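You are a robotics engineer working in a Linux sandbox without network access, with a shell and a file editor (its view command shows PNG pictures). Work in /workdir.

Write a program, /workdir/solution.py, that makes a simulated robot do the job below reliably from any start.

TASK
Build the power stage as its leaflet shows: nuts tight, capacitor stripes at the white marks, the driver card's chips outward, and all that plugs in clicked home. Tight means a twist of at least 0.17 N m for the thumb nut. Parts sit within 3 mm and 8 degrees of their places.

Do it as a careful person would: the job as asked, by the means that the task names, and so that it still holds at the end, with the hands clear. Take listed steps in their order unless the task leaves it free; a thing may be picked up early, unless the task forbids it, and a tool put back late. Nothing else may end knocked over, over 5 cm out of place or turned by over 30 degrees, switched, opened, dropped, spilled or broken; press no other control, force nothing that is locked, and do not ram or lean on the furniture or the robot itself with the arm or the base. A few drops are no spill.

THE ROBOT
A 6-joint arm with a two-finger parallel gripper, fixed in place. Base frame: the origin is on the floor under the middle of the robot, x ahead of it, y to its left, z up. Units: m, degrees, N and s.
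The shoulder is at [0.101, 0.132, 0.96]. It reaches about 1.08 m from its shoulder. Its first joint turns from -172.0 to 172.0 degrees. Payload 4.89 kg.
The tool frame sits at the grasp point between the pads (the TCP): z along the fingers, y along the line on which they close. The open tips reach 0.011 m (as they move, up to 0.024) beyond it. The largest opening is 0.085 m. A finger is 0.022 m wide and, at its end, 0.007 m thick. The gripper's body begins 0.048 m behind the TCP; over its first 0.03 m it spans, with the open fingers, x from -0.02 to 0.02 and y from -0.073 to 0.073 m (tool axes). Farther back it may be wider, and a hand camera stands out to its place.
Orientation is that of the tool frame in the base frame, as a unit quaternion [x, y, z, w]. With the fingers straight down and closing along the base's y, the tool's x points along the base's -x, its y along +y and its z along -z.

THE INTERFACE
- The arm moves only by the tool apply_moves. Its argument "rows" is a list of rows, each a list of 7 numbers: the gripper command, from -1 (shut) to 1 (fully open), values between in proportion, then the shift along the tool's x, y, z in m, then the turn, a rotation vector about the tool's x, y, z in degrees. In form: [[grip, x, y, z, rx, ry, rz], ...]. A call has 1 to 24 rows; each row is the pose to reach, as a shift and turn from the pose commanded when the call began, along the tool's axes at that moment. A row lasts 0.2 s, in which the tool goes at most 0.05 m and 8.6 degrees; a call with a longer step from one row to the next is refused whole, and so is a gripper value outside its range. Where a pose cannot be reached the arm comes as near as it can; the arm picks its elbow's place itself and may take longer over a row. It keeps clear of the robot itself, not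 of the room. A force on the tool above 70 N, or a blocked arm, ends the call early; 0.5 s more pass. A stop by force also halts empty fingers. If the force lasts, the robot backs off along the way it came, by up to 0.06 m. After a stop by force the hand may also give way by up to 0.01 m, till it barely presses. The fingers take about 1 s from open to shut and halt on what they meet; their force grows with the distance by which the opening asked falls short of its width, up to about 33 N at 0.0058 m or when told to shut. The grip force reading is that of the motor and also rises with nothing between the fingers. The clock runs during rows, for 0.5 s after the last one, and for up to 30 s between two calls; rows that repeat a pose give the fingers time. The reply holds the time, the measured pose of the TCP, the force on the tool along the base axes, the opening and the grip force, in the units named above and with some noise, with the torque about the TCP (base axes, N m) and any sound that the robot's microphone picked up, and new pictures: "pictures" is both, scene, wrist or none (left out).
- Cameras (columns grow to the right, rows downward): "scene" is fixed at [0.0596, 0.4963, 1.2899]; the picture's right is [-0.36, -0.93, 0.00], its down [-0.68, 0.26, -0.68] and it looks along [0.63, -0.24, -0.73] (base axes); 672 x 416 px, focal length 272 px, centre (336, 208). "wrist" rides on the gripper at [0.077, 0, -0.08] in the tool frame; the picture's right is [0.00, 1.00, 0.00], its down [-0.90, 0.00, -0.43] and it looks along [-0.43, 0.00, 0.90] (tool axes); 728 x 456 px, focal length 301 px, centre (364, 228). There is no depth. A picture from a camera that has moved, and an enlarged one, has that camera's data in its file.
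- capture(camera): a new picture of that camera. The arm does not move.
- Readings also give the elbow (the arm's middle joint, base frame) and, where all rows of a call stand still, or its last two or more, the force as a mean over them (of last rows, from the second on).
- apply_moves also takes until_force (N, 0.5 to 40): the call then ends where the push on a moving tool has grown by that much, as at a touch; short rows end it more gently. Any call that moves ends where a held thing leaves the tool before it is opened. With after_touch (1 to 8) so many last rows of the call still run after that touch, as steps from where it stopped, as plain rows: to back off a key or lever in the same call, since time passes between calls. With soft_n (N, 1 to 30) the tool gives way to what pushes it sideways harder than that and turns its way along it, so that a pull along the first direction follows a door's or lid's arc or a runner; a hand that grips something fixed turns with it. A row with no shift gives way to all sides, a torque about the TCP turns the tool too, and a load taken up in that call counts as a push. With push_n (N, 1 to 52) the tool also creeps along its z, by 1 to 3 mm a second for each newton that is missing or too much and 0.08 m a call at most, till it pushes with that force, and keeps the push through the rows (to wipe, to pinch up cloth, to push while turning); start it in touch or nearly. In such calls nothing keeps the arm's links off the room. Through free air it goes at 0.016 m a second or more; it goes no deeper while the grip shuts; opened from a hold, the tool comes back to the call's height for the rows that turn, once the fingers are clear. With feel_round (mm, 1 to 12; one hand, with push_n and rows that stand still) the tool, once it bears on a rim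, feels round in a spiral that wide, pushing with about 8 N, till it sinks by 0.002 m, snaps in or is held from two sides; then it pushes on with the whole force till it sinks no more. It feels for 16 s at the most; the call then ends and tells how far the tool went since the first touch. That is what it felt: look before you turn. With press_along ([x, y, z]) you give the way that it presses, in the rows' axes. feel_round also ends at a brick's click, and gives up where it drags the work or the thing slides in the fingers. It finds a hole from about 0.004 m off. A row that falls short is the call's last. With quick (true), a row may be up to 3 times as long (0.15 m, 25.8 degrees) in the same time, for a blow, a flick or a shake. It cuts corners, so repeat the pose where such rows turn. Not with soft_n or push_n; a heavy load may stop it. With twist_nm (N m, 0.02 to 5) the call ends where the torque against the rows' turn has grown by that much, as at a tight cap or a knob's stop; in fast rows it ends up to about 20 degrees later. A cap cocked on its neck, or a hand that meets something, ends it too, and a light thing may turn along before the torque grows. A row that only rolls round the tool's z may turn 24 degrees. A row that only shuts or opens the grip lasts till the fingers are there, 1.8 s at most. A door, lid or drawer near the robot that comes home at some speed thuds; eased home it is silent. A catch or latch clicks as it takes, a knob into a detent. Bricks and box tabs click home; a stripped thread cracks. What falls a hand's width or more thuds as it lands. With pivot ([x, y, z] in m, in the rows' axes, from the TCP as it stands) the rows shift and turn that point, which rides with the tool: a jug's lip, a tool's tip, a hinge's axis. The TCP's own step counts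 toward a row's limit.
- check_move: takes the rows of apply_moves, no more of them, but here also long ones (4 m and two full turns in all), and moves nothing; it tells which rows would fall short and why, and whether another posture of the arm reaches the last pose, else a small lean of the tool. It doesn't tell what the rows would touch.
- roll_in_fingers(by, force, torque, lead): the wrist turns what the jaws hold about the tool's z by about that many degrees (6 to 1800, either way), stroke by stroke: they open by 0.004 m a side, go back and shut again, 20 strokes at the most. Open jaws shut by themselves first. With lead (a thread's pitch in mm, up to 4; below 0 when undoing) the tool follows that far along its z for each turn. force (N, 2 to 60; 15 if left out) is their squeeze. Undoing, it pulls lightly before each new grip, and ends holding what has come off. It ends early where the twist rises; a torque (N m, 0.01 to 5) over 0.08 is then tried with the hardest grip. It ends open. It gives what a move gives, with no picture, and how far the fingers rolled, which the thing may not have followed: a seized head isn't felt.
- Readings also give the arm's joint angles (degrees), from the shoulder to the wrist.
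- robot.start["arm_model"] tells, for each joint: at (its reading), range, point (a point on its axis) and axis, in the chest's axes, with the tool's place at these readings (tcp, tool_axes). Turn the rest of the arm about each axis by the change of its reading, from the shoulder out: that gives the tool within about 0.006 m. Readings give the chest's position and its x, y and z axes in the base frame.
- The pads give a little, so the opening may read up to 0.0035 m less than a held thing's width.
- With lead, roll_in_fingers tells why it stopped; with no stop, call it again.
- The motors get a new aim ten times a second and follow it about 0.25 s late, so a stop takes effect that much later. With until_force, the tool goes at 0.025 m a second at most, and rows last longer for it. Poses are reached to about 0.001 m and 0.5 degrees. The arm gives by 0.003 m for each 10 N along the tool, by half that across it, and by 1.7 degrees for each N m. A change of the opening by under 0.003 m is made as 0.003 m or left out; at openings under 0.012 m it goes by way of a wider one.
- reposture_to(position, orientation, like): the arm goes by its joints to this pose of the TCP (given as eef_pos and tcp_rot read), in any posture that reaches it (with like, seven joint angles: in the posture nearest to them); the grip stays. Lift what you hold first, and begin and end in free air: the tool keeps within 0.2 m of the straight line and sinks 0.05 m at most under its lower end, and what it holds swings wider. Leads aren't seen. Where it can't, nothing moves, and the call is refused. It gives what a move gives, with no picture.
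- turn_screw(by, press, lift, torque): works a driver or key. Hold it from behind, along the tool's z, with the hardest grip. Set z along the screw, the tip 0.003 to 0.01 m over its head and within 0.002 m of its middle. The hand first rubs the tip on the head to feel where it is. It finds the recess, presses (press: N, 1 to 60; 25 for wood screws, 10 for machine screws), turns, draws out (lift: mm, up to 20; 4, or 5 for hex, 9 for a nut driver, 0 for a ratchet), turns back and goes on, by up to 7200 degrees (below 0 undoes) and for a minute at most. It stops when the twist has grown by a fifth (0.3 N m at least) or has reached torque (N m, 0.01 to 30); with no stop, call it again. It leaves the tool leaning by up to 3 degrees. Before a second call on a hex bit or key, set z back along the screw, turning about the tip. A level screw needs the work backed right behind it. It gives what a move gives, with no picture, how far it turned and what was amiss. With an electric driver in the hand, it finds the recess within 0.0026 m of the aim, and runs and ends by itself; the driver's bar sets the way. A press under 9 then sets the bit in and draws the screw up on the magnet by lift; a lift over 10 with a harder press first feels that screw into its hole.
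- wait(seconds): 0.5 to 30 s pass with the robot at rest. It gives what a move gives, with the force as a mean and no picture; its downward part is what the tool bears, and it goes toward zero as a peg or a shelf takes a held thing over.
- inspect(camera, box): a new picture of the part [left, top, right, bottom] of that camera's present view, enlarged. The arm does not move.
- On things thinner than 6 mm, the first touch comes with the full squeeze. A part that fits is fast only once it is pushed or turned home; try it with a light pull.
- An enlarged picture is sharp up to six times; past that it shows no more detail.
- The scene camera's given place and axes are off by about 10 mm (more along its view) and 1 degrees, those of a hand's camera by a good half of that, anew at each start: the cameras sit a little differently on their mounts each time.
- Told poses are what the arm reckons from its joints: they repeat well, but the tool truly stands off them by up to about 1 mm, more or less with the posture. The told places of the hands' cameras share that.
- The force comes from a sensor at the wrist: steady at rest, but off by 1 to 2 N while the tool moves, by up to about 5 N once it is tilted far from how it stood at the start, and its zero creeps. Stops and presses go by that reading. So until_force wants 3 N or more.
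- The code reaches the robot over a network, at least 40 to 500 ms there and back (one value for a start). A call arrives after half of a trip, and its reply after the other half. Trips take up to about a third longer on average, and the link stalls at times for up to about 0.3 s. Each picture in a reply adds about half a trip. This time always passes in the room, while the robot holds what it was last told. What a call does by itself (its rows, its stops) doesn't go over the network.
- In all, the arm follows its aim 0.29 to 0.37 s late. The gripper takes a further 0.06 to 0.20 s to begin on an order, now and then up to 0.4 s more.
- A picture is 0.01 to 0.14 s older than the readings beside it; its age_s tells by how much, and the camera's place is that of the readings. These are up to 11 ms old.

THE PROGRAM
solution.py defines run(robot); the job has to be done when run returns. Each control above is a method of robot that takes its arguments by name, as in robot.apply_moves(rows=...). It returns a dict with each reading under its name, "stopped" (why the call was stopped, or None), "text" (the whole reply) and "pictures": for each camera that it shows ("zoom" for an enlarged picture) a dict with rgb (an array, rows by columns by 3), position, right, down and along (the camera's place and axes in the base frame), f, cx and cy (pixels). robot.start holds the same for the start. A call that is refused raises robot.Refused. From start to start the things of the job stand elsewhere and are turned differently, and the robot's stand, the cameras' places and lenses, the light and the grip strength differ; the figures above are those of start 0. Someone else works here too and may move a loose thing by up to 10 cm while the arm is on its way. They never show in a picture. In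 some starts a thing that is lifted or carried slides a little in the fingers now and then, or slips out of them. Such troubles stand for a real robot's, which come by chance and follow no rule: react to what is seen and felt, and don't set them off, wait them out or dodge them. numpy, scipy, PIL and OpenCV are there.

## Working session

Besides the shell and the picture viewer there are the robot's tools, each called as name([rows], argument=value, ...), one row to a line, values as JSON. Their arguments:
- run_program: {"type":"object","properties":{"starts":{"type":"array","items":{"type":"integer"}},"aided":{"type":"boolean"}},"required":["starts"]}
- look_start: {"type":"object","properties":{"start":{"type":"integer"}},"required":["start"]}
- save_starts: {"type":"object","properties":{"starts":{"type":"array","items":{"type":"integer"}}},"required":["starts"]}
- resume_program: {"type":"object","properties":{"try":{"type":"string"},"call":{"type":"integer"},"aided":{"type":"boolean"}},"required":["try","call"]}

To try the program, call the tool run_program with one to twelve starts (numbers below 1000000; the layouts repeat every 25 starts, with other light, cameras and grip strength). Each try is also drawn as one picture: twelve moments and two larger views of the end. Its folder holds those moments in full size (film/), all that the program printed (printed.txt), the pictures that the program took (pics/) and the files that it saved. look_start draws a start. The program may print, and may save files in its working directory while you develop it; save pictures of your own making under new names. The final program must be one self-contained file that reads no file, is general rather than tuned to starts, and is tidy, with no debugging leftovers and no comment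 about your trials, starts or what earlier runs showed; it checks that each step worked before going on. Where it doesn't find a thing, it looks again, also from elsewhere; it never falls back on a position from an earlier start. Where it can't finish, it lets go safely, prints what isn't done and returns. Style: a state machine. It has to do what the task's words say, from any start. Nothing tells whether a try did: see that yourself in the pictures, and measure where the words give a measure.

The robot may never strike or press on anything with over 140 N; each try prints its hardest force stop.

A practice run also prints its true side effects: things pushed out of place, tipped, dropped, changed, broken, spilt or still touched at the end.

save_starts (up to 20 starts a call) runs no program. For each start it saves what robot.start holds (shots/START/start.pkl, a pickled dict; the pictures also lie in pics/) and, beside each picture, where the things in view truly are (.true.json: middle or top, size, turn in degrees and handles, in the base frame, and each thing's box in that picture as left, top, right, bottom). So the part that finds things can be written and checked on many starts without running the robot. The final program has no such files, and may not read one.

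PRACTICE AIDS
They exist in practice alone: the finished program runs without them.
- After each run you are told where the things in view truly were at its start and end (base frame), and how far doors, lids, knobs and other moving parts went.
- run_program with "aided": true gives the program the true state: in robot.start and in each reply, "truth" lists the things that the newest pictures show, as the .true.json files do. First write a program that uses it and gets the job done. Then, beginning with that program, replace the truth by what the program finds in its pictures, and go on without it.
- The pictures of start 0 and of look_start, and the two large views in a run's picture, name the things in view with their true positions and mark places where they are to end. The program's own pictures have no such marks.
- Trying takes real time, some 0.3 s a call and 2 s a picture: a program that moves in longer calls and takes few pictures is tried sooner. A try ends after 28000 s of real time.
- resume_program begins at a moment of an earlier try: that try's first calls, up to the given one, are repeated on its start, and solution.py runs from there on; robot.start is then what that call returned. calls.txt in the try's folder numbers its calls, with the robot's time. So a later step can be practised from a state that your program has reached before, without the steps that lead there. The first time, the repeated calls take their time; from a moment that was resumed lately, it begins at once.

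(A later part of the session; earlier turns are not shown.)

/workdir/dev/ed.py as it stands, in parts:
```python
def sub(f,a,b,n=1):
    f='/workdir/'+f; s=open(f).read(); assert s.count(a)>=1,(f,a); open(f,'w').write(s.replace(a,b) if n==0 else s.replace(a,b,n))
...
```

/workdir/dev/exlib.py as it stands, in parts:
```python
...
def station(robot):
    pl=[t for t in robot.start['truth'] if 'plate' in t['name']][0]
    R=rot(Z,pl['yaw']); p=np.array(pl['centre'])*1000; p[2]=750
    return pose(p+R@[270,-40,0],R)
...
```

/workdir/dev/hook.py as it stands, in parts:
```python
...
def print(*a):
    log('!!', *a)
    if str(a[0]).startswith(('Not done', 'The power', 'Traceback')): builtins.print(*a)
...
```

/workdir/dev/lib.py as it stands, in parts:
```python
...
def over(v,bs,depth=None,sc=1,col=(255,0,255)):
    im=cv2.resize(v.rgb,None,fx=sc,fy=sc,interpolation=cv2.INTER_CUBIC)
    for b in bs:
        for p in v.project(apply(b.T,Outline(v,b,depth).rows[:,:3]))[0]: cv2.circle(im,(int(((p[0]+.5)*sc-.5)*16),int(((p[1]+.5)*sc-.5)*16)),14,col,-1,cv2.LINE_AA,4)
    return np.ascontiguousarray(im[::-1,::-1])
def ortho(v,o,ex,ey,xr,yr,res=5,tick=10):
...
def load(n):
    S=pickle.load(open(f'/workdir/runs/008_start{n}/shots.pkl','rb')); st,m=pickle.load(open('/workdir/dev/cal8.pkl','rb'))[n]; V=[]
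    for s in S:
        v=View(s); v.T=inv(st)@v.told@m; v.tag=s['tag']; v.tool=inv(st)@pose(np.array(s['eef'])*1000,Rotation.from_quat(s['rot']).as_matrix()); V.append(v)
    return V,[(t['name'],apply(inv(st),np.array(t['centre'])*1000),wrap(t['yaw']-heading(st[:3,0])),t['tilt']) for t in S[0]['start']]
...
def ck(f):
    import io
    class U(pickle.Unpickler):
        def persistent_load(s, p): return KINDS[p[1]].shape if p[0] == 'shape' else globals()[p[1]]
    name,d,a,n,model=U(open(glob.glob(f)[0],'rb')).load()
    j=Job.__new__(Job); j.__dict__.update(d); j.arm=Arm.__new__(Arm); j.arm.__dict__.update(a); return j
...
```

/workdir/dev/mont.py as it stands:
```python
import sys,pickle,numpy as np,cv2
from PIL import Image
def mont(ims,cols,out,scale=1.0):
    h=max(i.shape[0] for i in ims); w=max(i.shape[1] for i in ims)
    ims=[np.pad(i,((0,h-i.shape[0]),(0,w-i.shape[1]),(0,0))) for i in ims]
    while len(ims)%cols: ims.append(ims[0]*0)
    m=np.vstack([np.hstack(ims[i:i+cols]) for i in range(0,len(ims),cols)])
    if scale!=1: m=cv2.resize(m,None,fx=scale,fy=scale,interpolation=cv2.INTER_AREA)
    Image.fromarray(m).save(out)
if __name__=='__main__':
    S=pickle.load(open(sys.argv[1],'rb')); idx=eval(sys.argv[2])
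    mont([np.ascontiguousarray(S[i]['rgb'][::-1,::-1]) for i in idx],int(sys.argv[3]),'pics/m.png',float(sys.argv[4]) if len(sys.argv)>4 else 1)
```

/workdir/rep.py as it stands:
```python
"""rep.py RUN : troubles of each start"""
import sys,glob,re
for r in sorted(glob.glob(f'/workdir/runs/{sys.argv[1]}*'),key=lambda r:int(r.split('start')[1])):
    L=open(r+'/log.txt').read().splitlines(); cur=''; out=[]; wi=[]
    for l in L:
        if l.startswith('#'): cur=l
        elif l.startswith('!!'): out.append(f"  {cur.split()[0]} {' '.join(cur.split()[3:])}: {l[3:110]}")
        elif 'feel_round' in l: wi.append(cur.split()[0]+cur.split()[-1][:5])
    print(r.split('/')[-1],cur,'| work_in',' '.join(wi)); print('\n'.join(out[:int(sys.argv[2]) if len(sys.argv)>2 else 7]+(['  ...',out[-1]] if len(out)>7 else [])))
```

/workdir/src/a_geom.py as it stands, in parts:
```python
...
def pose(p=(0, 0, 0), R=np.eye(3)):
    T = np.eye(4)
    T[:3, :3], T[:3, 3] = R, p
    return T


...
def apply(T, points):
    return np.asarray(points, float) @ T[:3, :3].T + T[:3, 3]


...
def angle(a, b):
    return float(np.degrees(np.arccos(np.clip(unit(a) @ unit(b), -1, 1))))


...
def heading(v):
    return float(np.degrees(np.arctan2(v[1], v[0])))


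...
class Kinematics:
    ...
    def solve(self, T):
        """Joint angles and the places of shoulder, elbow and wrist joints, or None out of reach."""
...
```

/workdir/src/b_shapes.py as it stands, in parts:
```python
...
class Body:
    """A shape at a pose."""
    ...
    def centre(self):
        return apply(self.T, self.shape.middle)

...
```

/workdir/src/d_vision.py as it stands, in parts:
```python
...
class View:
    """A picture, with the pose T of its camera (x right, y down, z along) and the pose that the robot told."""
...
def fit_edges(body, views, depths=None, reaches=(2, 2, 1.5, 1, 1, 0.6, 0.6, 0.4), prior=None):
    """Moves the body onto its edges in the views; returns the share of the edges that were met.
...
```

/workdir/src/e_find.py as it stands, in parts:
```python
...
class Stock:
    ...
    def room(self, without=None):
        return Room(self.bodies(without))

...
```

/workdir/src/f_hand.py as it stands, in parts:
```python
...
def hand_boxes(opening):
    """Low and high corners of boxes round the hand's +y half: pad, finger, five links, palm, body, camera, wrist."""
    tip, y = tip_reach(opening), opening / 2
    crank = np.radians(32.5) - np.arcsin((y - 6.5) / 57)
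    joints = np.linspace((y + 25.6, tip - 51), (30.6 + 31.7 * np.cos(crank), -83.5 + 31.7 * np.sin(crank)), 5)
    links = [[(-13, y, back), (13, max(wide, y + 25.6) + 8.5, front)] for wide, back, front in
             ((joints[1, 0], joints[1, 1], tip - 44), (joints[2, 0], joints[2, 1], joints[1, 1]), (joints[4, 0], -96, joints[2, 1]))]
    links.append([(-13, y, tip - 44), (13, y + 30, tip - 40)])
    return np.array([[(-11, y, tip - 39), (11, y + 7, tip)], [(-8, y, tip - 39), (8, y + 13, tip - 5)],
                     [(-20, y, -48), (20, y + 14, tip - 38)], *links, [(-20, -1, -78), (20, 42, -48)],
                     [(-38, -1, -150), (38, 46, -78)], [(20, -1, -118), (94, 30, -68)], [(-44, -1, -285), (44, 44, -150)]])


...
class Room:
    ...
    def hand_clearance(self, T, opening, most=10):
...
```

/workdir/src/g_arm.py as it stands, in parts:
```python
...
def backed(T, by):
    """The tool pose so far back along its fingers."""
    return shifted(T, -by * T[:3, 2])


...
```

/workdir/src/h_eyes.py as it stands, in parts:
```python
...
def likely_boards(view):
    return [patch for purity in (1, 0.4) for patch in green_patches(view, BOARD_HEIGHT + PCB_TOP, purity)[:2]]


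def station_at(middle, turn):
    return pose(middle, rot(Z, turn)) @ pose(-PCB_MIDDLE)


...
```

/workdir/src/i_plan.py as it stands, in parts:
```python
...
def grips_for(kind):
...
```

```bash
cd /workdir; ls runs/025_start0 runs/025_start0/pics; cat dev/hook.py; cat dev/lib.py; cat mk.py; cat solution.py | tail -40
```

```text
runs/025_start0:
calls.txt
film
film.png
hand.pkl
pics
printed.txt
solution.py

runs/025_start0/pics:
000_scene.json
000_scene.png
000_wrist.json
000_wrist.png
002_zoom.json
002_zoom.png
005_zoom.json
005_zoom.png
008_zoom.json
008_zoom.png


# ======== development hooks
import pickle, time, os, builtins, traceback
np.set_printoptions(suppress=True, linewidth=200, precision=2)
_log = open('log.txt', 'w', buffering=1)
def log(*a): builtins.print(*a, file=_log)
def print(*a):
    log('!!', *a)
    if str(a[0]).startswith(('Not done', 'The power', 'Traceback')): builtins.print(*a)
LIMIT = 1100
class Proxy:
    def __init__(s, r): s.r, s.start, s.Refused, s.n, s.arm = r, r.start, r.Refused, 0, None
    def __getattr__(s, name):
        def call(**k):
            s.n += 1
            if s.n > LIMIT: raise RuntimeError('call limit')
            out = getattr(s.r, name)(**k)
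            if name not in ('inspect', 'capture') and s.arm is not None:
                opts = {a: b for a, b in k.items() if a not in ('rows', 'press_along')}
                extra = {a: b for a, b in out.items() if not a.startswith('stopped') and a not in ('stopped','text','t','eef_pos','tcp_rot','contact_force','mean force','wrist_torque','grip_width','gripper_force','joint angles','elbow','pictures','chest position','chest axes','truth',"joints allow a turn about the tool's z of")}
                p = apply(inv(s.arm.station), np.array(out['eef_pos']) * 1000)
                if opts or out['stopped'] or extra or np.linalg.norm(out['contact_force']) > 6:
                    log(f"   #{s.n} {name} {opts} p{p} F{s.arm.station[:3,:3].T @ out['contact_force']} w{out['grip_width']*1000:.1f} {(out['stopped'] or '').replace('the force on the tool changed by as much as', 'F')[:170]} {extra or ''}")
                if name == 'roll_in_fingers' and VERBOSE: log(out['wrist_torque'], out['text'].split('1.0]]')[-1])
            return out
        return call
def _over(v, bs, name, depth=None):
    im = v.rgb.copy()
    for b in bs:
        for p in v.project(apply(b.T, Outline(v, b, depth).rows[:, :3]))[0]:
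            cv2.circle(im, (int(p[0] * 16), int(p[1] * 16)), 10, (255, 0, 255), -1, cv2.LINE_AA, 4)
    cv2.imwrite(name, np.ascontiguousarray(im[::-1, ::-1, ::-1]))
def _pp(T): return f"{T[:3,3]} r{rotvec(T[:3,:3])}"
_picture = Arm.picture
def picture(s, *a, **k):
    v = _picture(s, *a, **k); s.last = v; v.n = s.robot.n
    with open('views.pkl', 'ab') as f: pickle.dump(dict(n=v.n, f=v.f, pr=v.principal, T=v.T, tool=s.tool, w=s.opening), f)
    return v
Arm.picture = picture
_sight = Job.sight
def sight(s, *a):
    before = s.held.T.copy()
    try: return _sight(s, *a)
    finally:
        d = s.held.T @ inv(before)
        log(f"   sight #{s.arm.last.n} moved {apply(s.held.T, s.held.shape.middle) - apply(before, s.held.shape.middle)} r{rotvec(d[:3,:3])} e{s.held.edges:.2f}")
        _over(s.arm.last, [Body(s.held.shape, s.arm.tool @ s.held.T)] + ([CHASSIS] if s.move.seated else []), f'o{s.arm.last.n:04d}.jpg')
Job.sight = sight
_off = Job.seat_offset
def seat_offset(s, v):
    o = _off(s, v); log('   offset', o); return o
Job.seat_offset = seat_offset
_rate = Search.rate
def rate(s, part):
    Search.last = _rate(s, part); return part
Search.rate = rate
_seen = Job.seen
def seen(s, part, views, *a):
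    out = _seen(s, part, views, *a); f = Search.last
    log(f"   seen {part.kind} #{views[-1].n} {'ok' if out else 'NO'} d{f.centre - part.centre} r{gap(f.T, part.T)[1]:.1f} e{f.edges:.2f} c{f.colour:.2f} a{f.area / f.shape.least_area:.2f}")
    if not out: _over(views[-1], [f], f'o{views[-1].n:04d}.jpg')
    return out
Job.seen = seen
_letgo = Job.let_go
def let_go(s, *a):
    if s.held is not None: log('   let go at', _pp(s.arm.tool @ s.held.T))
    return _letgo(s, *a)
Job.let_go = let_go
_settle = Arm.settle
def settle(s, T, *a):
    n = s.robot.n; _settle(s, T, *a); log(f'   settle x{s.robot.n - n} err {s.tool[:3,3] - T[:3,3]} {gap(s.tool, T)[1]:.2f}')
Arm.settle = settle
def _dump(j, state):
    d = {k: v for k, v in j.__dict__.items() if k not in ('robot', 'arm')}; d['views'] = []
    a = {k: v for k, v in j.arm.__dict__.items() if k not in ('robot', 'reply', 'last')}
    shapes = {id(k.shape): n for n, k in KINDS.items()}
    class P(pickle.Pickler):
        def persistent_id(s, o):
            if isinstance(o, Shape): return ('shape', shapes[id(o)])
            if isinstance(o, type) and globals().get(o.__name__) is o and o.__module__ == __name__: return ('class', o.__name__)
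    with open(f'ck{j.robot.n:04d}.pkl', 'wb') as f: P(f).dump((state.name, d, a, j.robot.n, j.robot.start['arm_model']))
def _load(data):
    import io
    class U(pickle.Unpickler):
        def persistent_load(s, p): return KINDS[p[1]].shape if p[0] == 'shape' else globals()[p[1]]
    return U(io.BytesIO(data)).load()
_step = Job.step
def step(s, state):
    if state.name not in ('FIND_BENCH', 'CALIBRATE'):
        try: _dump(s, state)
        except Exception as e: log('dump failed', e)
    log(f"#{s.robot.n} t{s.arm.reply.get('t', 0):.0f} {state.name} {s.seat.kind if s.seat else ''}")
    if STOP and s.seat and eval(STOP): return None
    t0 = time.process_time(); nxt = _step(s, state); t0 = time.process_time() - t0
    if t0 > 20: log(f'   cpu {t0:.0f}')
    if state.name == 'INSERT' and s.held: log(f'   height {s.height():.1f}')
    if state.name == 'CALIBRATE': log('   station', s.arm.station.tolist(), 'mount', _pp(s.arm.mount))
    if state.name in ('SURVEY', 'SEARCH'): log('   ', '; '.join(f'{p.kind} {p.centre.round()} {angle(p.T[:3,2],Z):.0f}' for p in s.stock.loose), [k for k in KINDS if s.stock.missing(k)])
    if state.name == 'LOCATE' and nxt is State.GRASP:
        p, m = s.part, s.move
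        log(f'   {p.kind} {p.centre} tilt {angle(p.T[:3,2],Z):.1f} e{p.edges:.2f} c{p.colour:.2f} -> w{m.grip.hold.width} o{m.opening:.0f} {slant(p.T@m.grip.T):.0f}>{slant(m.goal@m.grip.T):.0f} cost {m.cost:.0f} goal {m.goal[:3,3]}')
    if state.name == 'GRASP' and s.held: log(f'   w{s.arm.opening} held {_pp(s.held.T @ s.move.grip.T)} at {s.part.centre}')
    return nxt
Job.step = step
def run(robot):
    r = Proxy(robot); state = State.FIND_BENCH
    if RESUME:
        import base64
        name, d, a, r.n, model = _load(base64.b64decode(RESUME))
        j = Job.__new__(Job); j.__dict__.update(d); j.robot = r; j.arm = Arm.__new__(Arm); j.arm.__dict__.update(a); j.arm.robot = r; j.arm.reply = robot.start
        r.start = dict(robot.start, arm_model=model); state = State[name]
        if PATCH: exec(PATCH, globals(), dict(j=j))
    else: j = Job(r)
    r.arm = j.arm
    try: j.run(state)
    except Exception: print(traceback.format_exc())
import os; os.environ["OMP_NUM_THREADS"]=os.environ["OPENBLAS_NUM_THREADS"]="1"
import glob,pickle,sys,time,os
for _f in sorted(glob.glob('/workdir/src/*.py')): exec(compile(open(_f).read(),_f,'exec'))
from PIL import Image
sys.path.insert(0,'/workdir/dev')
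from mont import mont
np.set_printoptions(suppress=True,linewidth=170,precision=3)
RUNS=(0,2,3,4,5,7,8,9,13,15,16,17)
def over(v,bs,depth=None,sc=1,col=(255,0,255)):
    im=cv2.resize(v.rgb,None,fx=sc,fy=sc,interpolation=cv2.INTER_CUBIC)
    for b in bs:
        for p in v.project(apply(b.T,Outline(v,b,depth).rows[:,:3]))[0]: cv2.circle(im,(int(((p[0]+.5)*sc-.5)*16),int(((p[1]+.5)*sc-.5)*16)),14,col,-1,cv2.LINE_AA,4)
    return np.ascontiguousarray(im[::-1,::-1])
def ortho(v,o,ex,ey,xr,yr,res=5,tick=10):
    xs=np.arange(xr[0],xr[1],1/res); ys=np.arange(yr[1],yr[0],-1/res)
    P=np.array(o)+xs[None,:,None]*np.array(ex)+ys[:,None,None]*np.array(ey)
    uv=v.project(P)[0].astype(np.float32)
    im=cv2.remap(v.rgb,uv[...,0],uv[...,1],cv2.INTER_CUBIC)
    ov=im.copy()
    for x in range(int(np.ceil(xr[0]/tick))*tick,int(xr[1]),tick):
        k=round((x-xr[0])*res); cv2.line(ov,(k,0),(k,im.shape[0]),(255,0,255),1); cv2.putText(im,str(x),(k+2,11),0,.4,(255,255,0),1); cv2.putText(ov,str(x),(k+2,11),0,.4,(255,255,0),1)
    for y in range(int(np.ceil(yr[0]/tick))*tick,int(yr[1]),tick):
        k=round((yr[1]-y)*res); cv2.line(ov,(0,k),(im.shape[1],k),(255,0,255),1); cv2.putText(im,str(y),(2,k-2),0,.4,(255,255,0),1); cv2.putText(ov,str(y),(2,k-2),0,.4,(255,255,0),1)
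    return cv2.addWeighted(im,.6,ov,.4,0)
def load(n):
    S=pickle.load(open(f'/workdir/runs/008_start{n}/shots.pkl','rb')); st,m=pickle.load(open('/workdir/dev/cal8.pkl','rb'))[n]; V=[]
    for s in S:
        v=View(s); v.T=inv(st)@v.told@m; v.tag=s['tag']; v.tool=inv(st)@pose(np.array(s['eef'])*1000,Rotation.from_quat(s['rot']).as_matrix()); V.append(v)
    return V,[(t['name'],apply(inv(st),np.array(t['centre'])*1000),wrap(t['yaw']-heading(st[:3,0])),t['tilt']) for t in S[0]['start']]
KN=['plate','module','plate','module','fan','nut','nut','nut','nut','red bar','blue bar','capacitor','capacitor','capacitor','transformer','relay']
def mkview(s):
    v=View.__new__(View); v.rgb=s['rgb']; v.f=s['f']; v.principal=s['pr']; v.size=np.array(v.rgb.shape[1::-1]); v.T=v.told=s['T']; v.likelihood=None
    v.hand=[Body(fingers_shape(s['w']),s['tool'])]; v.tool=s['tool']; return v
NAME={'pink insulator plate':'plate','white switching module':'module','small square fan':'fan','thumb nut':'nut','red bus bar':'red bar','blue bus bar':'blue bar','striped capacitor':'capacitor','main transformer':'transformer','orange start relay':'relay'}
def ck(f):
    import io
    class U(pickle.Unpickler):
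        def persistent_load(s, p): return KINDS[p[1]].shape if p[0] == 'shape' else globals()[p[1]]
    name,d,a,n,model=U(open(glob.glob(f)[0],'rb')).load()
    j=Job.__new__(Job); j.__dict__.update(d); j.arm=Arm.__new__(Arm); j.arm.__dict__.update(a); return j
def views(run):
    r=glob.glob(f'/workdir/runs/{run}*')[0]; f=open(r+'/views.pkl','rb'); out={}; L=[]
    while True:
        try: L.append(pickle.load(f))
        except EOFError: break
    P=sorted(glob.glob(r+'/pics/*_zoom.png'),key=lambda p:int(os.path.basename(p).split('_')[0]))[-len(L):]
    class D(dict):
        def __getitem__(s,n):
            d,p=dict.__getitem__(s,n); d['rgb']=np.array(Image.open(p).convert('RGB')); return mkview(d)
    return D({d['n']:(d,p) for d,p in zip(L,P)})
"""mk.py [final] [ck=runs/x/ck0123.pkl] [stop=expr] [patch=code] [extra=file]"""
import sys,glob,base64
a=dict(x.split('=',1) if '=' in x else (x,1) for x in sys.argv[1:])
s=''.join(open(f).read() for f in sorted(glob.glob('/workdir/src/*.py')))
if 'final' not in a:
    s+=f"\nRESUME={base64.b64encode(open(a['ck'],'rb').read()) if 'ck' in a else None!r}\nSTOP={a.get('stop')!r}\nPATCH={a.get('patch')!r}\nVERBOSE={'v' in a}\n"+open('/workdir/dev/hook.py').read()
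    if 'extra' in a: s+='\n'+open(a['extra']).read()
compile(s,'solution.py','exec'); open('/workdir/solution.py','w').write(s)
import numpy as np, pickle
from scipy.spatial.transform import Rotation
def run(robot):
    p = robot.start['pictures']['scene']
    r, d, a = (np.array(p[k]) for k in ('right', 'down', 'along')); out = []
    c = np.array(p['position']) + 0.42 * a - 0.05 * d
    z = -d * 0 + np.array([0, 0, -1.0])
    h = a * (1, 1, 0) / np.linalg.norm(a[:2])
    z = np.array([0.55, 0.3, -0.55]); z -= (z @ a) * a; z /= np.linalg.norm(z)
    v = np.cross(a, z)
    for x in (v, a, -v):
        R = np.column_stack([x, np.cross(z, x), z])
        try: s = robot.reposture_to(position=(c + 0.11 * z).tolist(), orientation=Rotation.from_matrix(R).as_quat().tolist())
        except robot.Refused as e: print(e); continue
        q = robot.inspect(camera='scene', box=[216, 100, 456, 250])['pictures']['zoom']
        out.append((s['eef_pos'], s['tcp_rot'], q))
    pickle.dump(out, open('hand.pkl', 'wb'))
```

```bash
cd /workdir; python3 mk.py; cat > dev/t_hand.py <<'E'
exec(open('/workdir/dev/lib.py').read())
out=pickle.load(open('/workdir/runs/025_start0/hand.pkl','rb'))
ims=[]
for p,q,pic in out:
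    v=View(pic); T=pose(np.array(p)*1000,Rotation.from_quat(q).as_matrix()); v.T=inv(T)@v.told
    print(v.eye, v.rgb.shape)
    if abs(v.eye[1])>abs(v.eye[0]): ims.append(ortho(v,(0,0,0),X,-Z,(-110,120),(-30,300),res=2.4,tick=20))
    else: ims.append(ortho(v,(0,0,0),Y,-Z,(-110,120),(-30,300),res=2.4,tick=20))
Image.fromarray(np.hstack(ims)).save('/workdir/pics/m.png')
E
python3 dev/t_hand.py
```

```text
[ -48.206 -420.252 -101.573] (416, 672, 3)
[-420.107   49.979 -101.093] (416, 672, 3)
[  47.927  419.862 -102.539] (416, 672, 3)
```

View /workdir/pics/m.png

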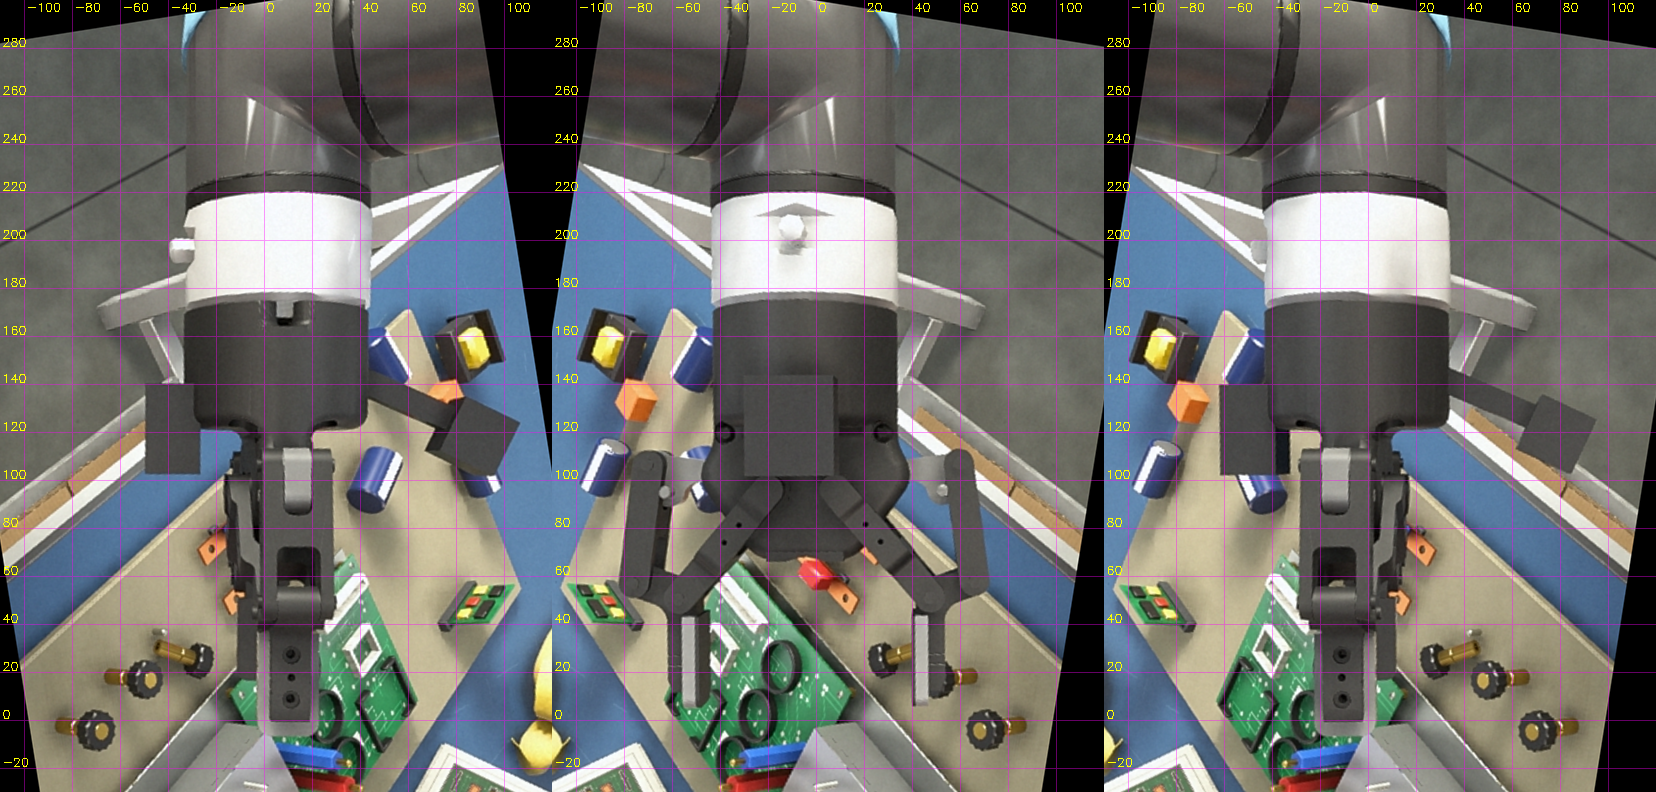

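```bash
cd /workdir; cat dev/ed.py; python3 - <<'E'
exec(open('/workdir/dev/ed.py').read())
sub(F,'''[(-38, -1, -150), (38, 46, -78)], [(20, -1, -118), (94, 30, -68)], [(-44, -1, -285), (44, 44, -150)]])''','''[(-38, -1, -150), (38, 46, -78)], [(20, -1, -128), (102, 30, -76)], [(-57, -1, -124), (-30, 18, -84)],
                     [(-45, -1, -285), (45, 44, -150)]])''')
sub(F,'pad, finger, five links, palm, body, camera, wrist.','pad, finger, five links, palm, body, camera, plug, wrist.')
E
python3 rep.py 022 6 | cut -c1-200 | head -70; ls runs/022_start11/*.pkl | head -30
```

```text
def sub(f,a,b,n=1):
    f='/workdir/'+f; s=open(f).read(); assert s.count(a)>=1,(f,a); open(f,'w').write(s.replace(a,b) if n==0 else s.replace(a,b,n))
A,B,C,D,E,F,G,H,I,J=['src/'+n+'.py' for n in 'a_geom b_shapes c_models d_vision e_find f_hand g_arm h_eyes i_plan j_job'.split()]
022_start2 #648 t2136 FINISH fan | work_in #244nut #487relay #500relay #513relay #546relay
  #487 relay: INSERT: the relay does not go in
  #500 relay: INSERT: the relay does not go in
  #513 relay: INSERT: the relay does not go in
  #648 fan: The power stage is built.
022_start3 #654 t2012 FINISH fan | work_in #539relay
  #114 nut: GRASP: the part slipped in the fingers
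  #237 nut: ALIGN: the nut does not show in the fingers as it should
  #243 nut: ALIGN: the nut does not show in the fingers as it should
  #249 nut: ALIGN: the nut does not show in the fingers as it should
  #514 relay: SET_DOWN: the part slipped in the fingers
  #654 fan: The power stage is built.
022_start5 #613 t1958 FINISH fan | work_in #487relay
  #281 blue bar: SET_DOWN: the part slipped in the fingers
  #499 transformer: The transformer does not show where it should.
  #501 transformer: The transformer is not where it was.
  #549 card: GRASP: the part slipped in the fingers
  #613 fan: The power stage is built.
022_start7 #588 t2152 FINISH fan | work_in #238nut #483relay #552card
  #91 module: The module does not show where it should.
  #93 module: The module is not where it was.
  #356 capacitor: SET_DOWN: the capacitor did not meet the board where it should
  #588 fan: The power stage is built.
022_start8 #632 t2008 FINISH fan | work_in #196nut #502relay #515relay #528relay
  #502 relay: INSERT: the relay does not go in
  #515 relay: INSERT: the relay does not go in
  #632 fan: The power stage is built.
022_start9 #587 t2138 FINISH fan | work_in #487relay #530trans
  #587 fan: The power stage is built.
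022_start10 #586 t1892 FINISH fan | work_in #377capac #482relay
  #94 module: The module does not show where it should.
  #96 module: The module is not where it was.
  #586 fan: The power stage is built.
022_start11 #107 t221 RECOVER plate | work_in 
  #43 plate: LOCATE: no way to take the plate
  #49 plate: LOCATE: no way to take the plate
  #55 plate: LOCATE: no way to take the plate
  #61 plate: LOCATE: no way to take the plate
  #67 plate: LOCATE: no way to take the plate
  #73 plate: LOCATE: no way to take the plate
  ...
  #107 plate: Not done: plate, module, module, nut, nut, nut, nut, red bar, blue bar, capacitor, capacitor, capacitor, re
022_start12 #629 t2066 FINISH fan | work_in #191nut #516relay #582card
  #309 capacitor: The capacitor does not show where it should.
  #311 capacitor: The capacitor is not where it was.
  #326 capacitor: ALIGN: the part slipped in the fingers
  #629 fan: The power stage is built.
022_start13 #148 t466 RECOVER plate | work_in 
  #0 : FIND_BENCH: the arm was stopped: it fell short
  #84 plate: LOCATE: no way to take the plate
  #90 plate: LOCATE: no way to take the plate
  #96 plate: LOCATE: no way to take the plate
  #102 plate: LOCATE: no way to take the plate
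  #108 plate: LOCATE: no way to take the plate
  ...
  #148 plate: Not done: plate, module, module, nut, nut, nut, nut, red bar, blue bar, capacitor, capacitor, capacitor, re
022_start14 #546 t1871 FINISH fan | work_in #224nut #426relay
  #546 fan: The power stage is built.
022_start15 #671 t2158 FINISH fan | work_in #512relay #525relay #538relay #571relay
  #362 capacitor: SET_DOWN: the capacitor did not meet the board where it should
  #512 relay: INSERT: the relay does not go in
  #525 relay: INSERT: the relay does not go in
  #538 relay: INSERT: the relay does not go in
  #671 fan: The power stage is built.
runs/022_start11/ck0010.pkl
runs/022_start11/ck0020.pkl
runs/022_start11/ck0024.pkl
runs/022_start11/ck0031.pkl
runs/022_start11/ck0039.pkl
runs/022_start11/ck0042.pkl
runs/022_start11/ck0043.pkl
runs/022_start11/ck0047.pkl
runs/022_start11/ck0049.pkl
runs/022_start11/ck0053.pkl
runs/022_start11/ck0055.pkl
runs/022_start11/ck0059.pkl
runs/022_start11/ck0061.pkl
runs/022_start11/ck0065.pkl
runs/022_start11/ck0067.pkl
runs/022_start11/ck0071.pkl
runs/022_start11/ck0073.pkl
runs/022_start11/ck0077.pkl
runs/022_start11/ck0079.pkl
runs/022_start11/ck0083.pkl
runs/022_start11/ck0085.pkl
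runs/022_start11/ck0089.pkl
runs/022_start11/ck0091.pkl
runs/022_start11/ck0095.pkl
runs/022_start11/ck0097.pkl
runs/022_start11/ck0101.pkl
runs/022_start11/ck0103.pkl
runs/022_start11/ck0107.pkl
runs/022_start11/views.pkl
```

```bash
cd /workdir; cat > dev/t_reach.py <<'E'
exec(open('/workdir/dev/lib.py').read())
for run,n in (('022_start11','0047'),('022_start13','0088')):
    j=ck(f'/workdir/runs/{run}/ck{n}.pkl'); arm=j.arm
    print(run, arm.station[:3,3], heading(arm.station[:3,0]), arm.kinematics.origin, arm.kinematics.limits.tolist())
    print(arm.kinematics.upper, arm.kinematics.fore, arm.kinematics.link, arm.kinematics.offset, arm.kinematics.hand)
    for p in j.stock.loose:
        b=apply(arm.station,p.centre)
        print('  ',p.kind,p.centre.round(), b.round(), 'reach',np.linalg.norm((b-arm.kinematics.origin)[:2]).round(), round(angle(p.T[:3,2],Z)))
    p=j.part
    for g in grips_for('plate'):
        T=p.T@g.T
        if T[2,2]<0:
            s=[arm.kinematics.solve(arm.station@at) for at in (T,backed(T,45))]
            print(g.hold.centre,g.cost,[None if x is None else x[0].round() for x in s], round(j.stock.room(p).hand_clearance(T,52),1))
E
python3 dev/t_reach.py; head -30 runs/022_start13/log.txt | cut -c1-250 2>/dev/null || ls runs/022_start13
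```

```text
022_start11 [598.487 611.972 749.029] -45.1242500031159 [ 60.1   0.  960.2] [[-170.0, 170.0], [-95.0, 112.0], [2.0, 164.0], [-66.0, 273.0], [-170.0, 170.0], [-175.0, 175.0]]
425.0248651067006 391.98910698516517 100.03739881116418 133.95304 242.07075
   transformer [ 464. -127.   14.] [836. 194. 763.] reach 800.0 96
   card [310.  60.  27.] [860. 435. 776.] reach 910.0 2
   capacitor [ 248. -120.   18.] [688. 352. 767.] reach 720.0 88
   capacitor [404. -18.  20.] [871. 313. 769.] reach 869.0 90
   capacitor [327. -10.  19.] [822. 374. 768.] reach 849.0 88
   module [-264. -111.   20.] [333. 721. 769.] reach 771.0 0
   module [-407.  -74.   20.] [258. 848. 769.] reach 871.0 0
   red bar [ 116. -126.   17.] [591. 441. 766.] reach 690.0 0
   blue bar [ 116. -171.   17.] [559. 410. 767.] reach 646.0 1
   fan [-397. -168.   30.] [199. 775. 779.] reach 787.0 1
   relay [267. 111.  13.] [865. 501. 762.] reach 948.0 88
   nut [ -70. -151.   21.] [443. 555. 770.] reach 674.0 1
   nut [  11. -195.    9.] [468. 466. 758.] reach 619.0 71
   nut [-119. -151.   22.] [408. 590. 771.] reach 684.0 1
   nut [-145. -190.   11.] [362. 580. 760.] reach 654.0 79
   plate [-345.   39.    9.] [383. 884. 758.] reach 941.0 2
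(0, 0, 1) 0 [None, None] 6.6
(0, 0, 1) 0 [None, None] 6.6
(0, 0, 1) 100 [None, None] 10
(0, 0, 1) 100 [None, None] 10
(0, -12, 1) 12 [None, None] 6.6
(0, -12, 1) 12 [None, None] 6.6
(0, -12, 1) 112 [None, None] 10
(0, -12, 1) 112 [None, None] 10
(0, 12, 1) 12 [None, None] 6.6
(0, 12, 1) 12 [None, None] 6.6
(0, 12, 1) 112 [None, None] 10
(0, 12, 1) 112 [None, None] 10
(0, -24, 1) 24 [None, None] 6.7
(0, -24, 1) 24 [None, None] 6.7
(0, -24, 1) 124 [None, None] 10
(0, -24, 1) 124 [None, None] 10
(0, 24, 1) 24 [array([63., 81.,  9., 90., 91., 18.]), None] 6.6
(0, 24, 1) 24 [array([  63.,   81.,    9.,   90.,   91., -162.]), None] 6.6
(0, 24, 1) 124 [array([63., 82.,  8., 89., 91., 18.]), None] 10
(0, 24, 1) 124 [array([  63.,   82.,    8.,   89.,   91., -162.]), None] 10
022_start13 [599.414 613.721 749.886] -44.91276613459048 [ 59.9   0.  960. ] [[-170.0, 170.0], [-95.0, 112.0], [2.0, 164.0], [-66.0, 273.0], [-170.0, 170.0], [-175.0, 175.0]]
424.9547296193495 392.03748435169047 99.95448964403752 134.00485999999998 242.0
   transformer [258.   2.  22.] [784. 433. 772.] reach 843.0 92
   card [310.  61.  26.] [862. 438. 776.] reach 914.0 2
   capacitor [ 249. -129.   17.] [684. 346. 767.] reach 714.0 89
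   capacitor [356.  20.  18.] [866. 376. 768.] reach 889.0 93
   capacitor [322. -79.  18.] [772. 331. 768.] reach 785.0 81
   module [-418. -143.   21.] [202. 807. 771.] reach 820.0 1
   module [-248. -129.   19.] [333. 698. 769.] reach 749.0 0
   red bar [ 115. -125.   17.] [592. 444. 767.] reach 693.0 2
   blue bar [ 115. -170.   17.] [561. 412. 767.] reach 649.0 1
   fan [-469.  -27.    3.] [248. 926. 753.] reach 945.0 88
   relay [449. -87.   6.] [856. 235. 756.] reach 830.0 80
   nut [ -17. -115.   10.] [507. 544. 760.] reach 704.0 80
   nut [ -71. -150.   21.] [444. 557. 770.] reach 677.0 1
   nut [-156. -118.    9.] [406. 640. 759.] reach 728.0 75
   nut [-181. -201.    5.] [329. 599. 755.] reach 657.0 59
   plate [-345.   40.   10.] [383. 886. 760.] reach 943.0 2
(0, 0, 1) 0 [None, None] 7.3
(0, 0, 1) 0 [None, None] 7.3
(0, 0, 1) 100 [None, None] 10
(0, 0, 1) 100 [None, None] 10
(0, -12, 1) 12 [None, None] 7.4
(0, -12, 1) 12 [None, None] 7.4
(0, -12, 1) 112 [None, None] 10
(0, -12, 1) 112 [None, None] 10
(0, 12, 1) 12 [None, None] 7.3
(0, 12, 1) 12 [None, None] 7.3
(0, 12, 1) 112 [None, None] 10
(0, 12, 1) 112 [None, None] 10
(0, -24, 1) 24 [None, None] 7.4
(0, -24, 1) 24 [None, None] 7.4
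(0, -24, 1) 124 [None, None] 10
(0, -24, 1) 124 [None, None] 10
(0, 24, 1) 24 [array([63., 83.,  6., 89., 91., 18.]), None] 7.2
(0, 24, 1) 24 [array([  63.,   83.,    6.,   89.,   91., -162.]), None] 7.2
(0, 24, 1) 124 [array([63., 83.,  5., 88., 91., 18.]), None] 10
(0, 24, 1) 124 [array([  63.,   83.,    5.,   88.,   91., -162.]), None] 10
#0 t0 FIND_BENCH 
   #36 apply_moves {} p[-225.84  -64.51  367.4 ] F[-0.4   0.15  0.6 ] w85.1  {'out of reach, approached as far as the arm can': "row 17 (row 17: the arm would meet the robot's body; short by 0.037 m and 3.0 degrees)"}
!! FIND_BENCH: the arm was stopped: it fell short
   cpu 67
#36 t154 FIND_BENCH 
   cpu 36
#43 t201 CALIBRATE 
   station [[0.7081825441351814, 0.706029379121168, 0.0, 599.4138423784569], [-0.7060293791211677, 0.7081825441351816, 0.0, 613.7211562376604], [0.0, 0.0, 0.9999999999999999, 749.8862955299384], [0.0, 0.0, 0.0, 1.0]] mount [ 3.07 -0.89  8.54] r[-0.17
#51 t223 SURVEY 
   cpu 39
    transformer [258.   2.  22.] 92; card [310.  61.  26.] 2; capacitor [ 249. -129.   17.] 89; capacitor [356.  20.  18.] 93; capacitor [322. -79.  18.] 81; module [-418. -143.   21.] 1; module [-248. -129.   19.] 0; plate [-270.   40.   10.] 2; pla
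#61 t240 CHOOSE 
#61 t240 LOCATE plate
   plate [-270.17   40.25    9.74] tilt 1.1 e0.85 c2.95 -> w38 o52 1>0 cost 24 goal [-105.    0.   46.]
#65 t279 GRASP plate
   seen plate #67 ok d[-0.05 -0.08  0.04] r0.0 e1.00 c2.98 a4.30
   #69 apply_moves {'until_force': 7} p[-270.99   27.89   34.61] F[-0.07  0.07  0.3 ] w52.4  
   #70 apply_moves {'until_force': 7} p[-270.07   27.82   28.31] F[-0.35  0.21 -0.3 ] w52.4  
   #72 apply_moves {'until_force': 10} p[-270.14   27.33   50.41] F[-0.42  0.42 -0.8 ] w38.0  
   w38.0 held [0.21 0.01 0.21] r[-0.01 -0.05 -0.09] at [-270.23   40.17    9.78]
#72 t298 ALIGN plate
   sight #75 moved [-0.33  0.58  0.19] r[ 0.04 -1.18 -0.02] e0.81
   offset [-0.51  0.11  0.14]
   settle x1 err [-0.66 -0.15  0.12] 0.17
   sight #77 moved [-0.52 -0.4   0.03] r[ 0.01 -0.42  0.06] e0.76
   offset [-0.1   0.24  0.18]
   settle x3 err [-0.73 -0.25 -0.07] 0.52
#80 t316 INSERT plate
   #81 apply_moves {'until_force': 6} p[-105.62   11.73   69.51] F[-0.28  0.    0.5 ] w38.0  
   let go at [-105.69   -0.07   49.76] r[ -0.7   -0.38 179.89]
```

```bash
cd /workdir; head -40 runs/022_start13/calls.txt | cut -c1-160; ls runs/022_start13/pics | head -20; cat > dev/t_fb.py <<'E'
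exec(open('/workdir/dev/lib.py').read())
import json
def pic(p):
    d=json.load(open(p+'.json')); d['rgb']=np.array(Image.open(p+'.png').convert('RGB')); return d
print(json.load(open('/workdir/runs/022_start13/pics/000_scene.json')))
ims=[np.array(Image.open(p).convert('RGB').resize((500,313))) for p in ['/workdir/runs/022_start13/pics/000_scene.png']+sorted(glob.glob('/workdir/runs/022_start13/pics/*_zoom.png'))[:11]]
Image.fromarray(np.vstack([np.hstack(ims[k:k+4]) for k in (0,4,8)])).save('/workdir/pics/m.png')
E
python3 dev/t_fb.py
```

```text
1 3.5 s apply_moves
2 3.8 s inspect
3 23.4 s apply_moves
4 23.8 s inspect
5 40.9 s apply_moves
6 41.2 s inspect
7 59.1 s apply_moves
8 59.5 s inspect
9 81.3 s apply_moves
10 82.5 s apply_moves
11 82.9 s inspect
12 84.8 s apply_moves
13 85.1 s inspect
14 89.8 s apply_moves
15 90.1 s inspect
16 93.0 s apply_moves
17 93.3 s inspect
18 98.8 s apply_moves
19 99.2 s inspect
20 101.1 s apply_moves
21 101.5 s inspect
22 107.5 s apply_moves
23 113.5 s apply_moves
24 114.7 s apply_moves
25 115.0 s inspect
26 117.0 s apply_moves
27 117.3 s inspect
28 123.4 s apply_moves
29 129.2 s apply_moves
30 132.3 s apply_moves
31 132.7 s inspect
32 134.7 s apply_moves
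33 135.1 s inspect
34 142.0 s apply_moves
35 148.7 s apply_moves
36 154.0 s apply_moves
37 160.0 s apply_moves
38 164.9 s apply_moves
39 165.3 s inspect
40 180.5 s apply_moves
000_scene.json
000_scene.png
000_wrist.json
000_wrist.png
002_zoom.json
002_zoom.png
005_zoom.json
005_zoom.png
008_zoom.json
008_zoom.png
011_zoom.json
011_zoom.png
015_zoom.json
015_zoom.png
017_zoom.json
017_zoom.png
020_zoom.json
020_zoom.png
022_zoom.json
022_zoom.png
{'position': [0.4046, 0.5035, 1.4471], 'right': [0.608, -0.7939, 0.0], 'down': [-0.7334, -0.5616, -0.3831], 'along': [0.3042, 0.2329, -0.9237], 'f': 270.2, 'cx': 336.0, 'cy': 208.0, 'age_s': 0.039}
```

View /workdir/pics/m.png

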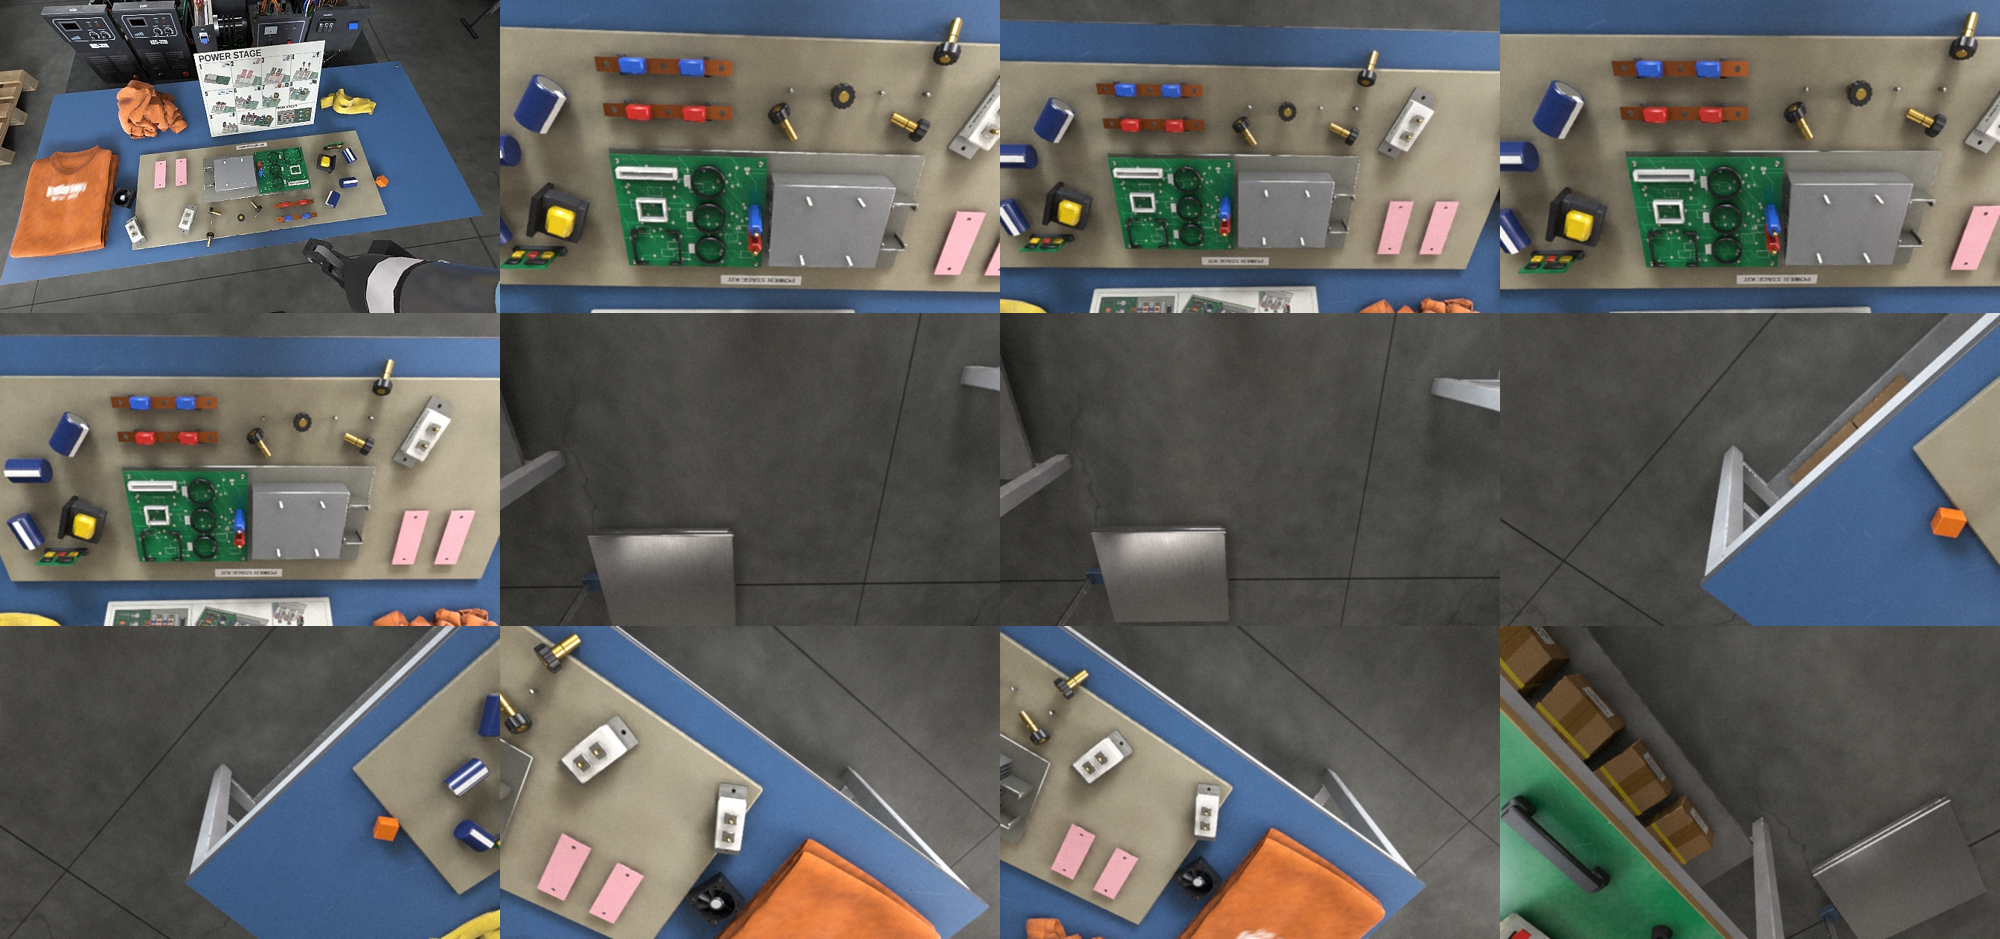

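```bash
cd /workdir; cat > dev/t_fb.py <<'E'
exec(open('/workdir/dev/lib.py').read())
import json
def pic(p):
    d=json.load(open(p[:-4]+'.json')); d['rgb']=np.array(Image.open(p).convert('RGB')); return d
j=ck('/workdir/runs/022_start13/ck0051.pkl'); st=j.arm.station
ims=[]
for p in sorted(glob.glob('/workdir/runs/022_start13/pics/*_zoom.png'))[:4]:
    v=View(pic(p)); v.hand=[]
    true=v.told@inv(j.arm.mount)@inv(v.told)@st
    b=Body(CHASSIS.shape,true.copy()); print('from truth',fit_edges(b,[v]),gap(b.T,true))
    for mid,turn in likely_boards(v):
        T=min((station_at(mid,turn+q) for q in QUARTERS),key=lambda T:gap(T,true)[1])
        b=Body(CHASSIS.shape,T.copy()); e=fit_edges(b,[v],reaches=(12, 10, 8, 6, 6, 4, 3, 2, 2)); e2=fit_edges(b,[v])
        print('  ',(inv(true)@T)[:3,3],gap(T,true)[1],e,e2,(inv(true)@b.T)[:3,3],gap(b.T,true)[1])
    ims.append(over(v,[b]))
Image.fromarray(np.vstack([np.hstack(ims[k:k+2]) for k in (0,2)])).save('/workdir/pics/m.png')
E
python3 dev/t_fb.py
```

```text
from truth 0.34753748774528503 (np.float64(0.23056064131020643), np.float64(0.4907247208367245))
   [ 0.071  4.71  -6.701] 1.0351037643920145 0.8861614465713501 0.3454795777797699 [0.12  0.165 0.104] 0.48238760028626604
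   [-3.25   4.616 -6.65 ] 0.972924413609702 0.8865718245506287 0.34650954604148865 [0.118 0.166 0.101] 0.4838820600130258
from truth 0.31362587213516235 (np.float64(1.342507057244338), np.float64(0.3378497669355787))
   [ 0.68   5.163 -7.19 ] 0.9248213232670531 0.8722091317176819 0.3141201436519623 [ 0.408  0.581 -1.161] 0.34828304355366396
   [ 0.555  4.567 -7.19 ] 0.9430842483183421 0.8718812465667725 0.3141027092933655 [ 0.407  0.583 -1.166] 0.3493261409535815
from truth 0.378894180059433 (np.float64(0.31293200339231014), np.float64(0.6865427259978754))
   [-0.305  5.268 -6.341] 0.9290316143603706 0.8854377865791321 0.37779131531715393 [0.023 0.32  0.029] 0.7042900836086993
   [-0.426  4.074 -6.342] 0.9251354892464176 0.8849005699157715 0.37684014439582825 [0.022 0.321 0.027] 0.7062189599636826
from truth 0.31889569759368896 (np.float64(1.03319109936518), np.float64(0.05399417630697213))
   [ 0.109  5.399 -6.897] 0.9024237931753262 0.8793973326683044 0.31890442967414856 [ 0.187  0.464 -0.909] 0.05711177304529791
   [ 0.04   4.511 -6.898] 0.9327904507878688 0.8789917826652527 0.31912747025489807 [ 0.187  0.465 -0.909] 0.05679708845619959
```

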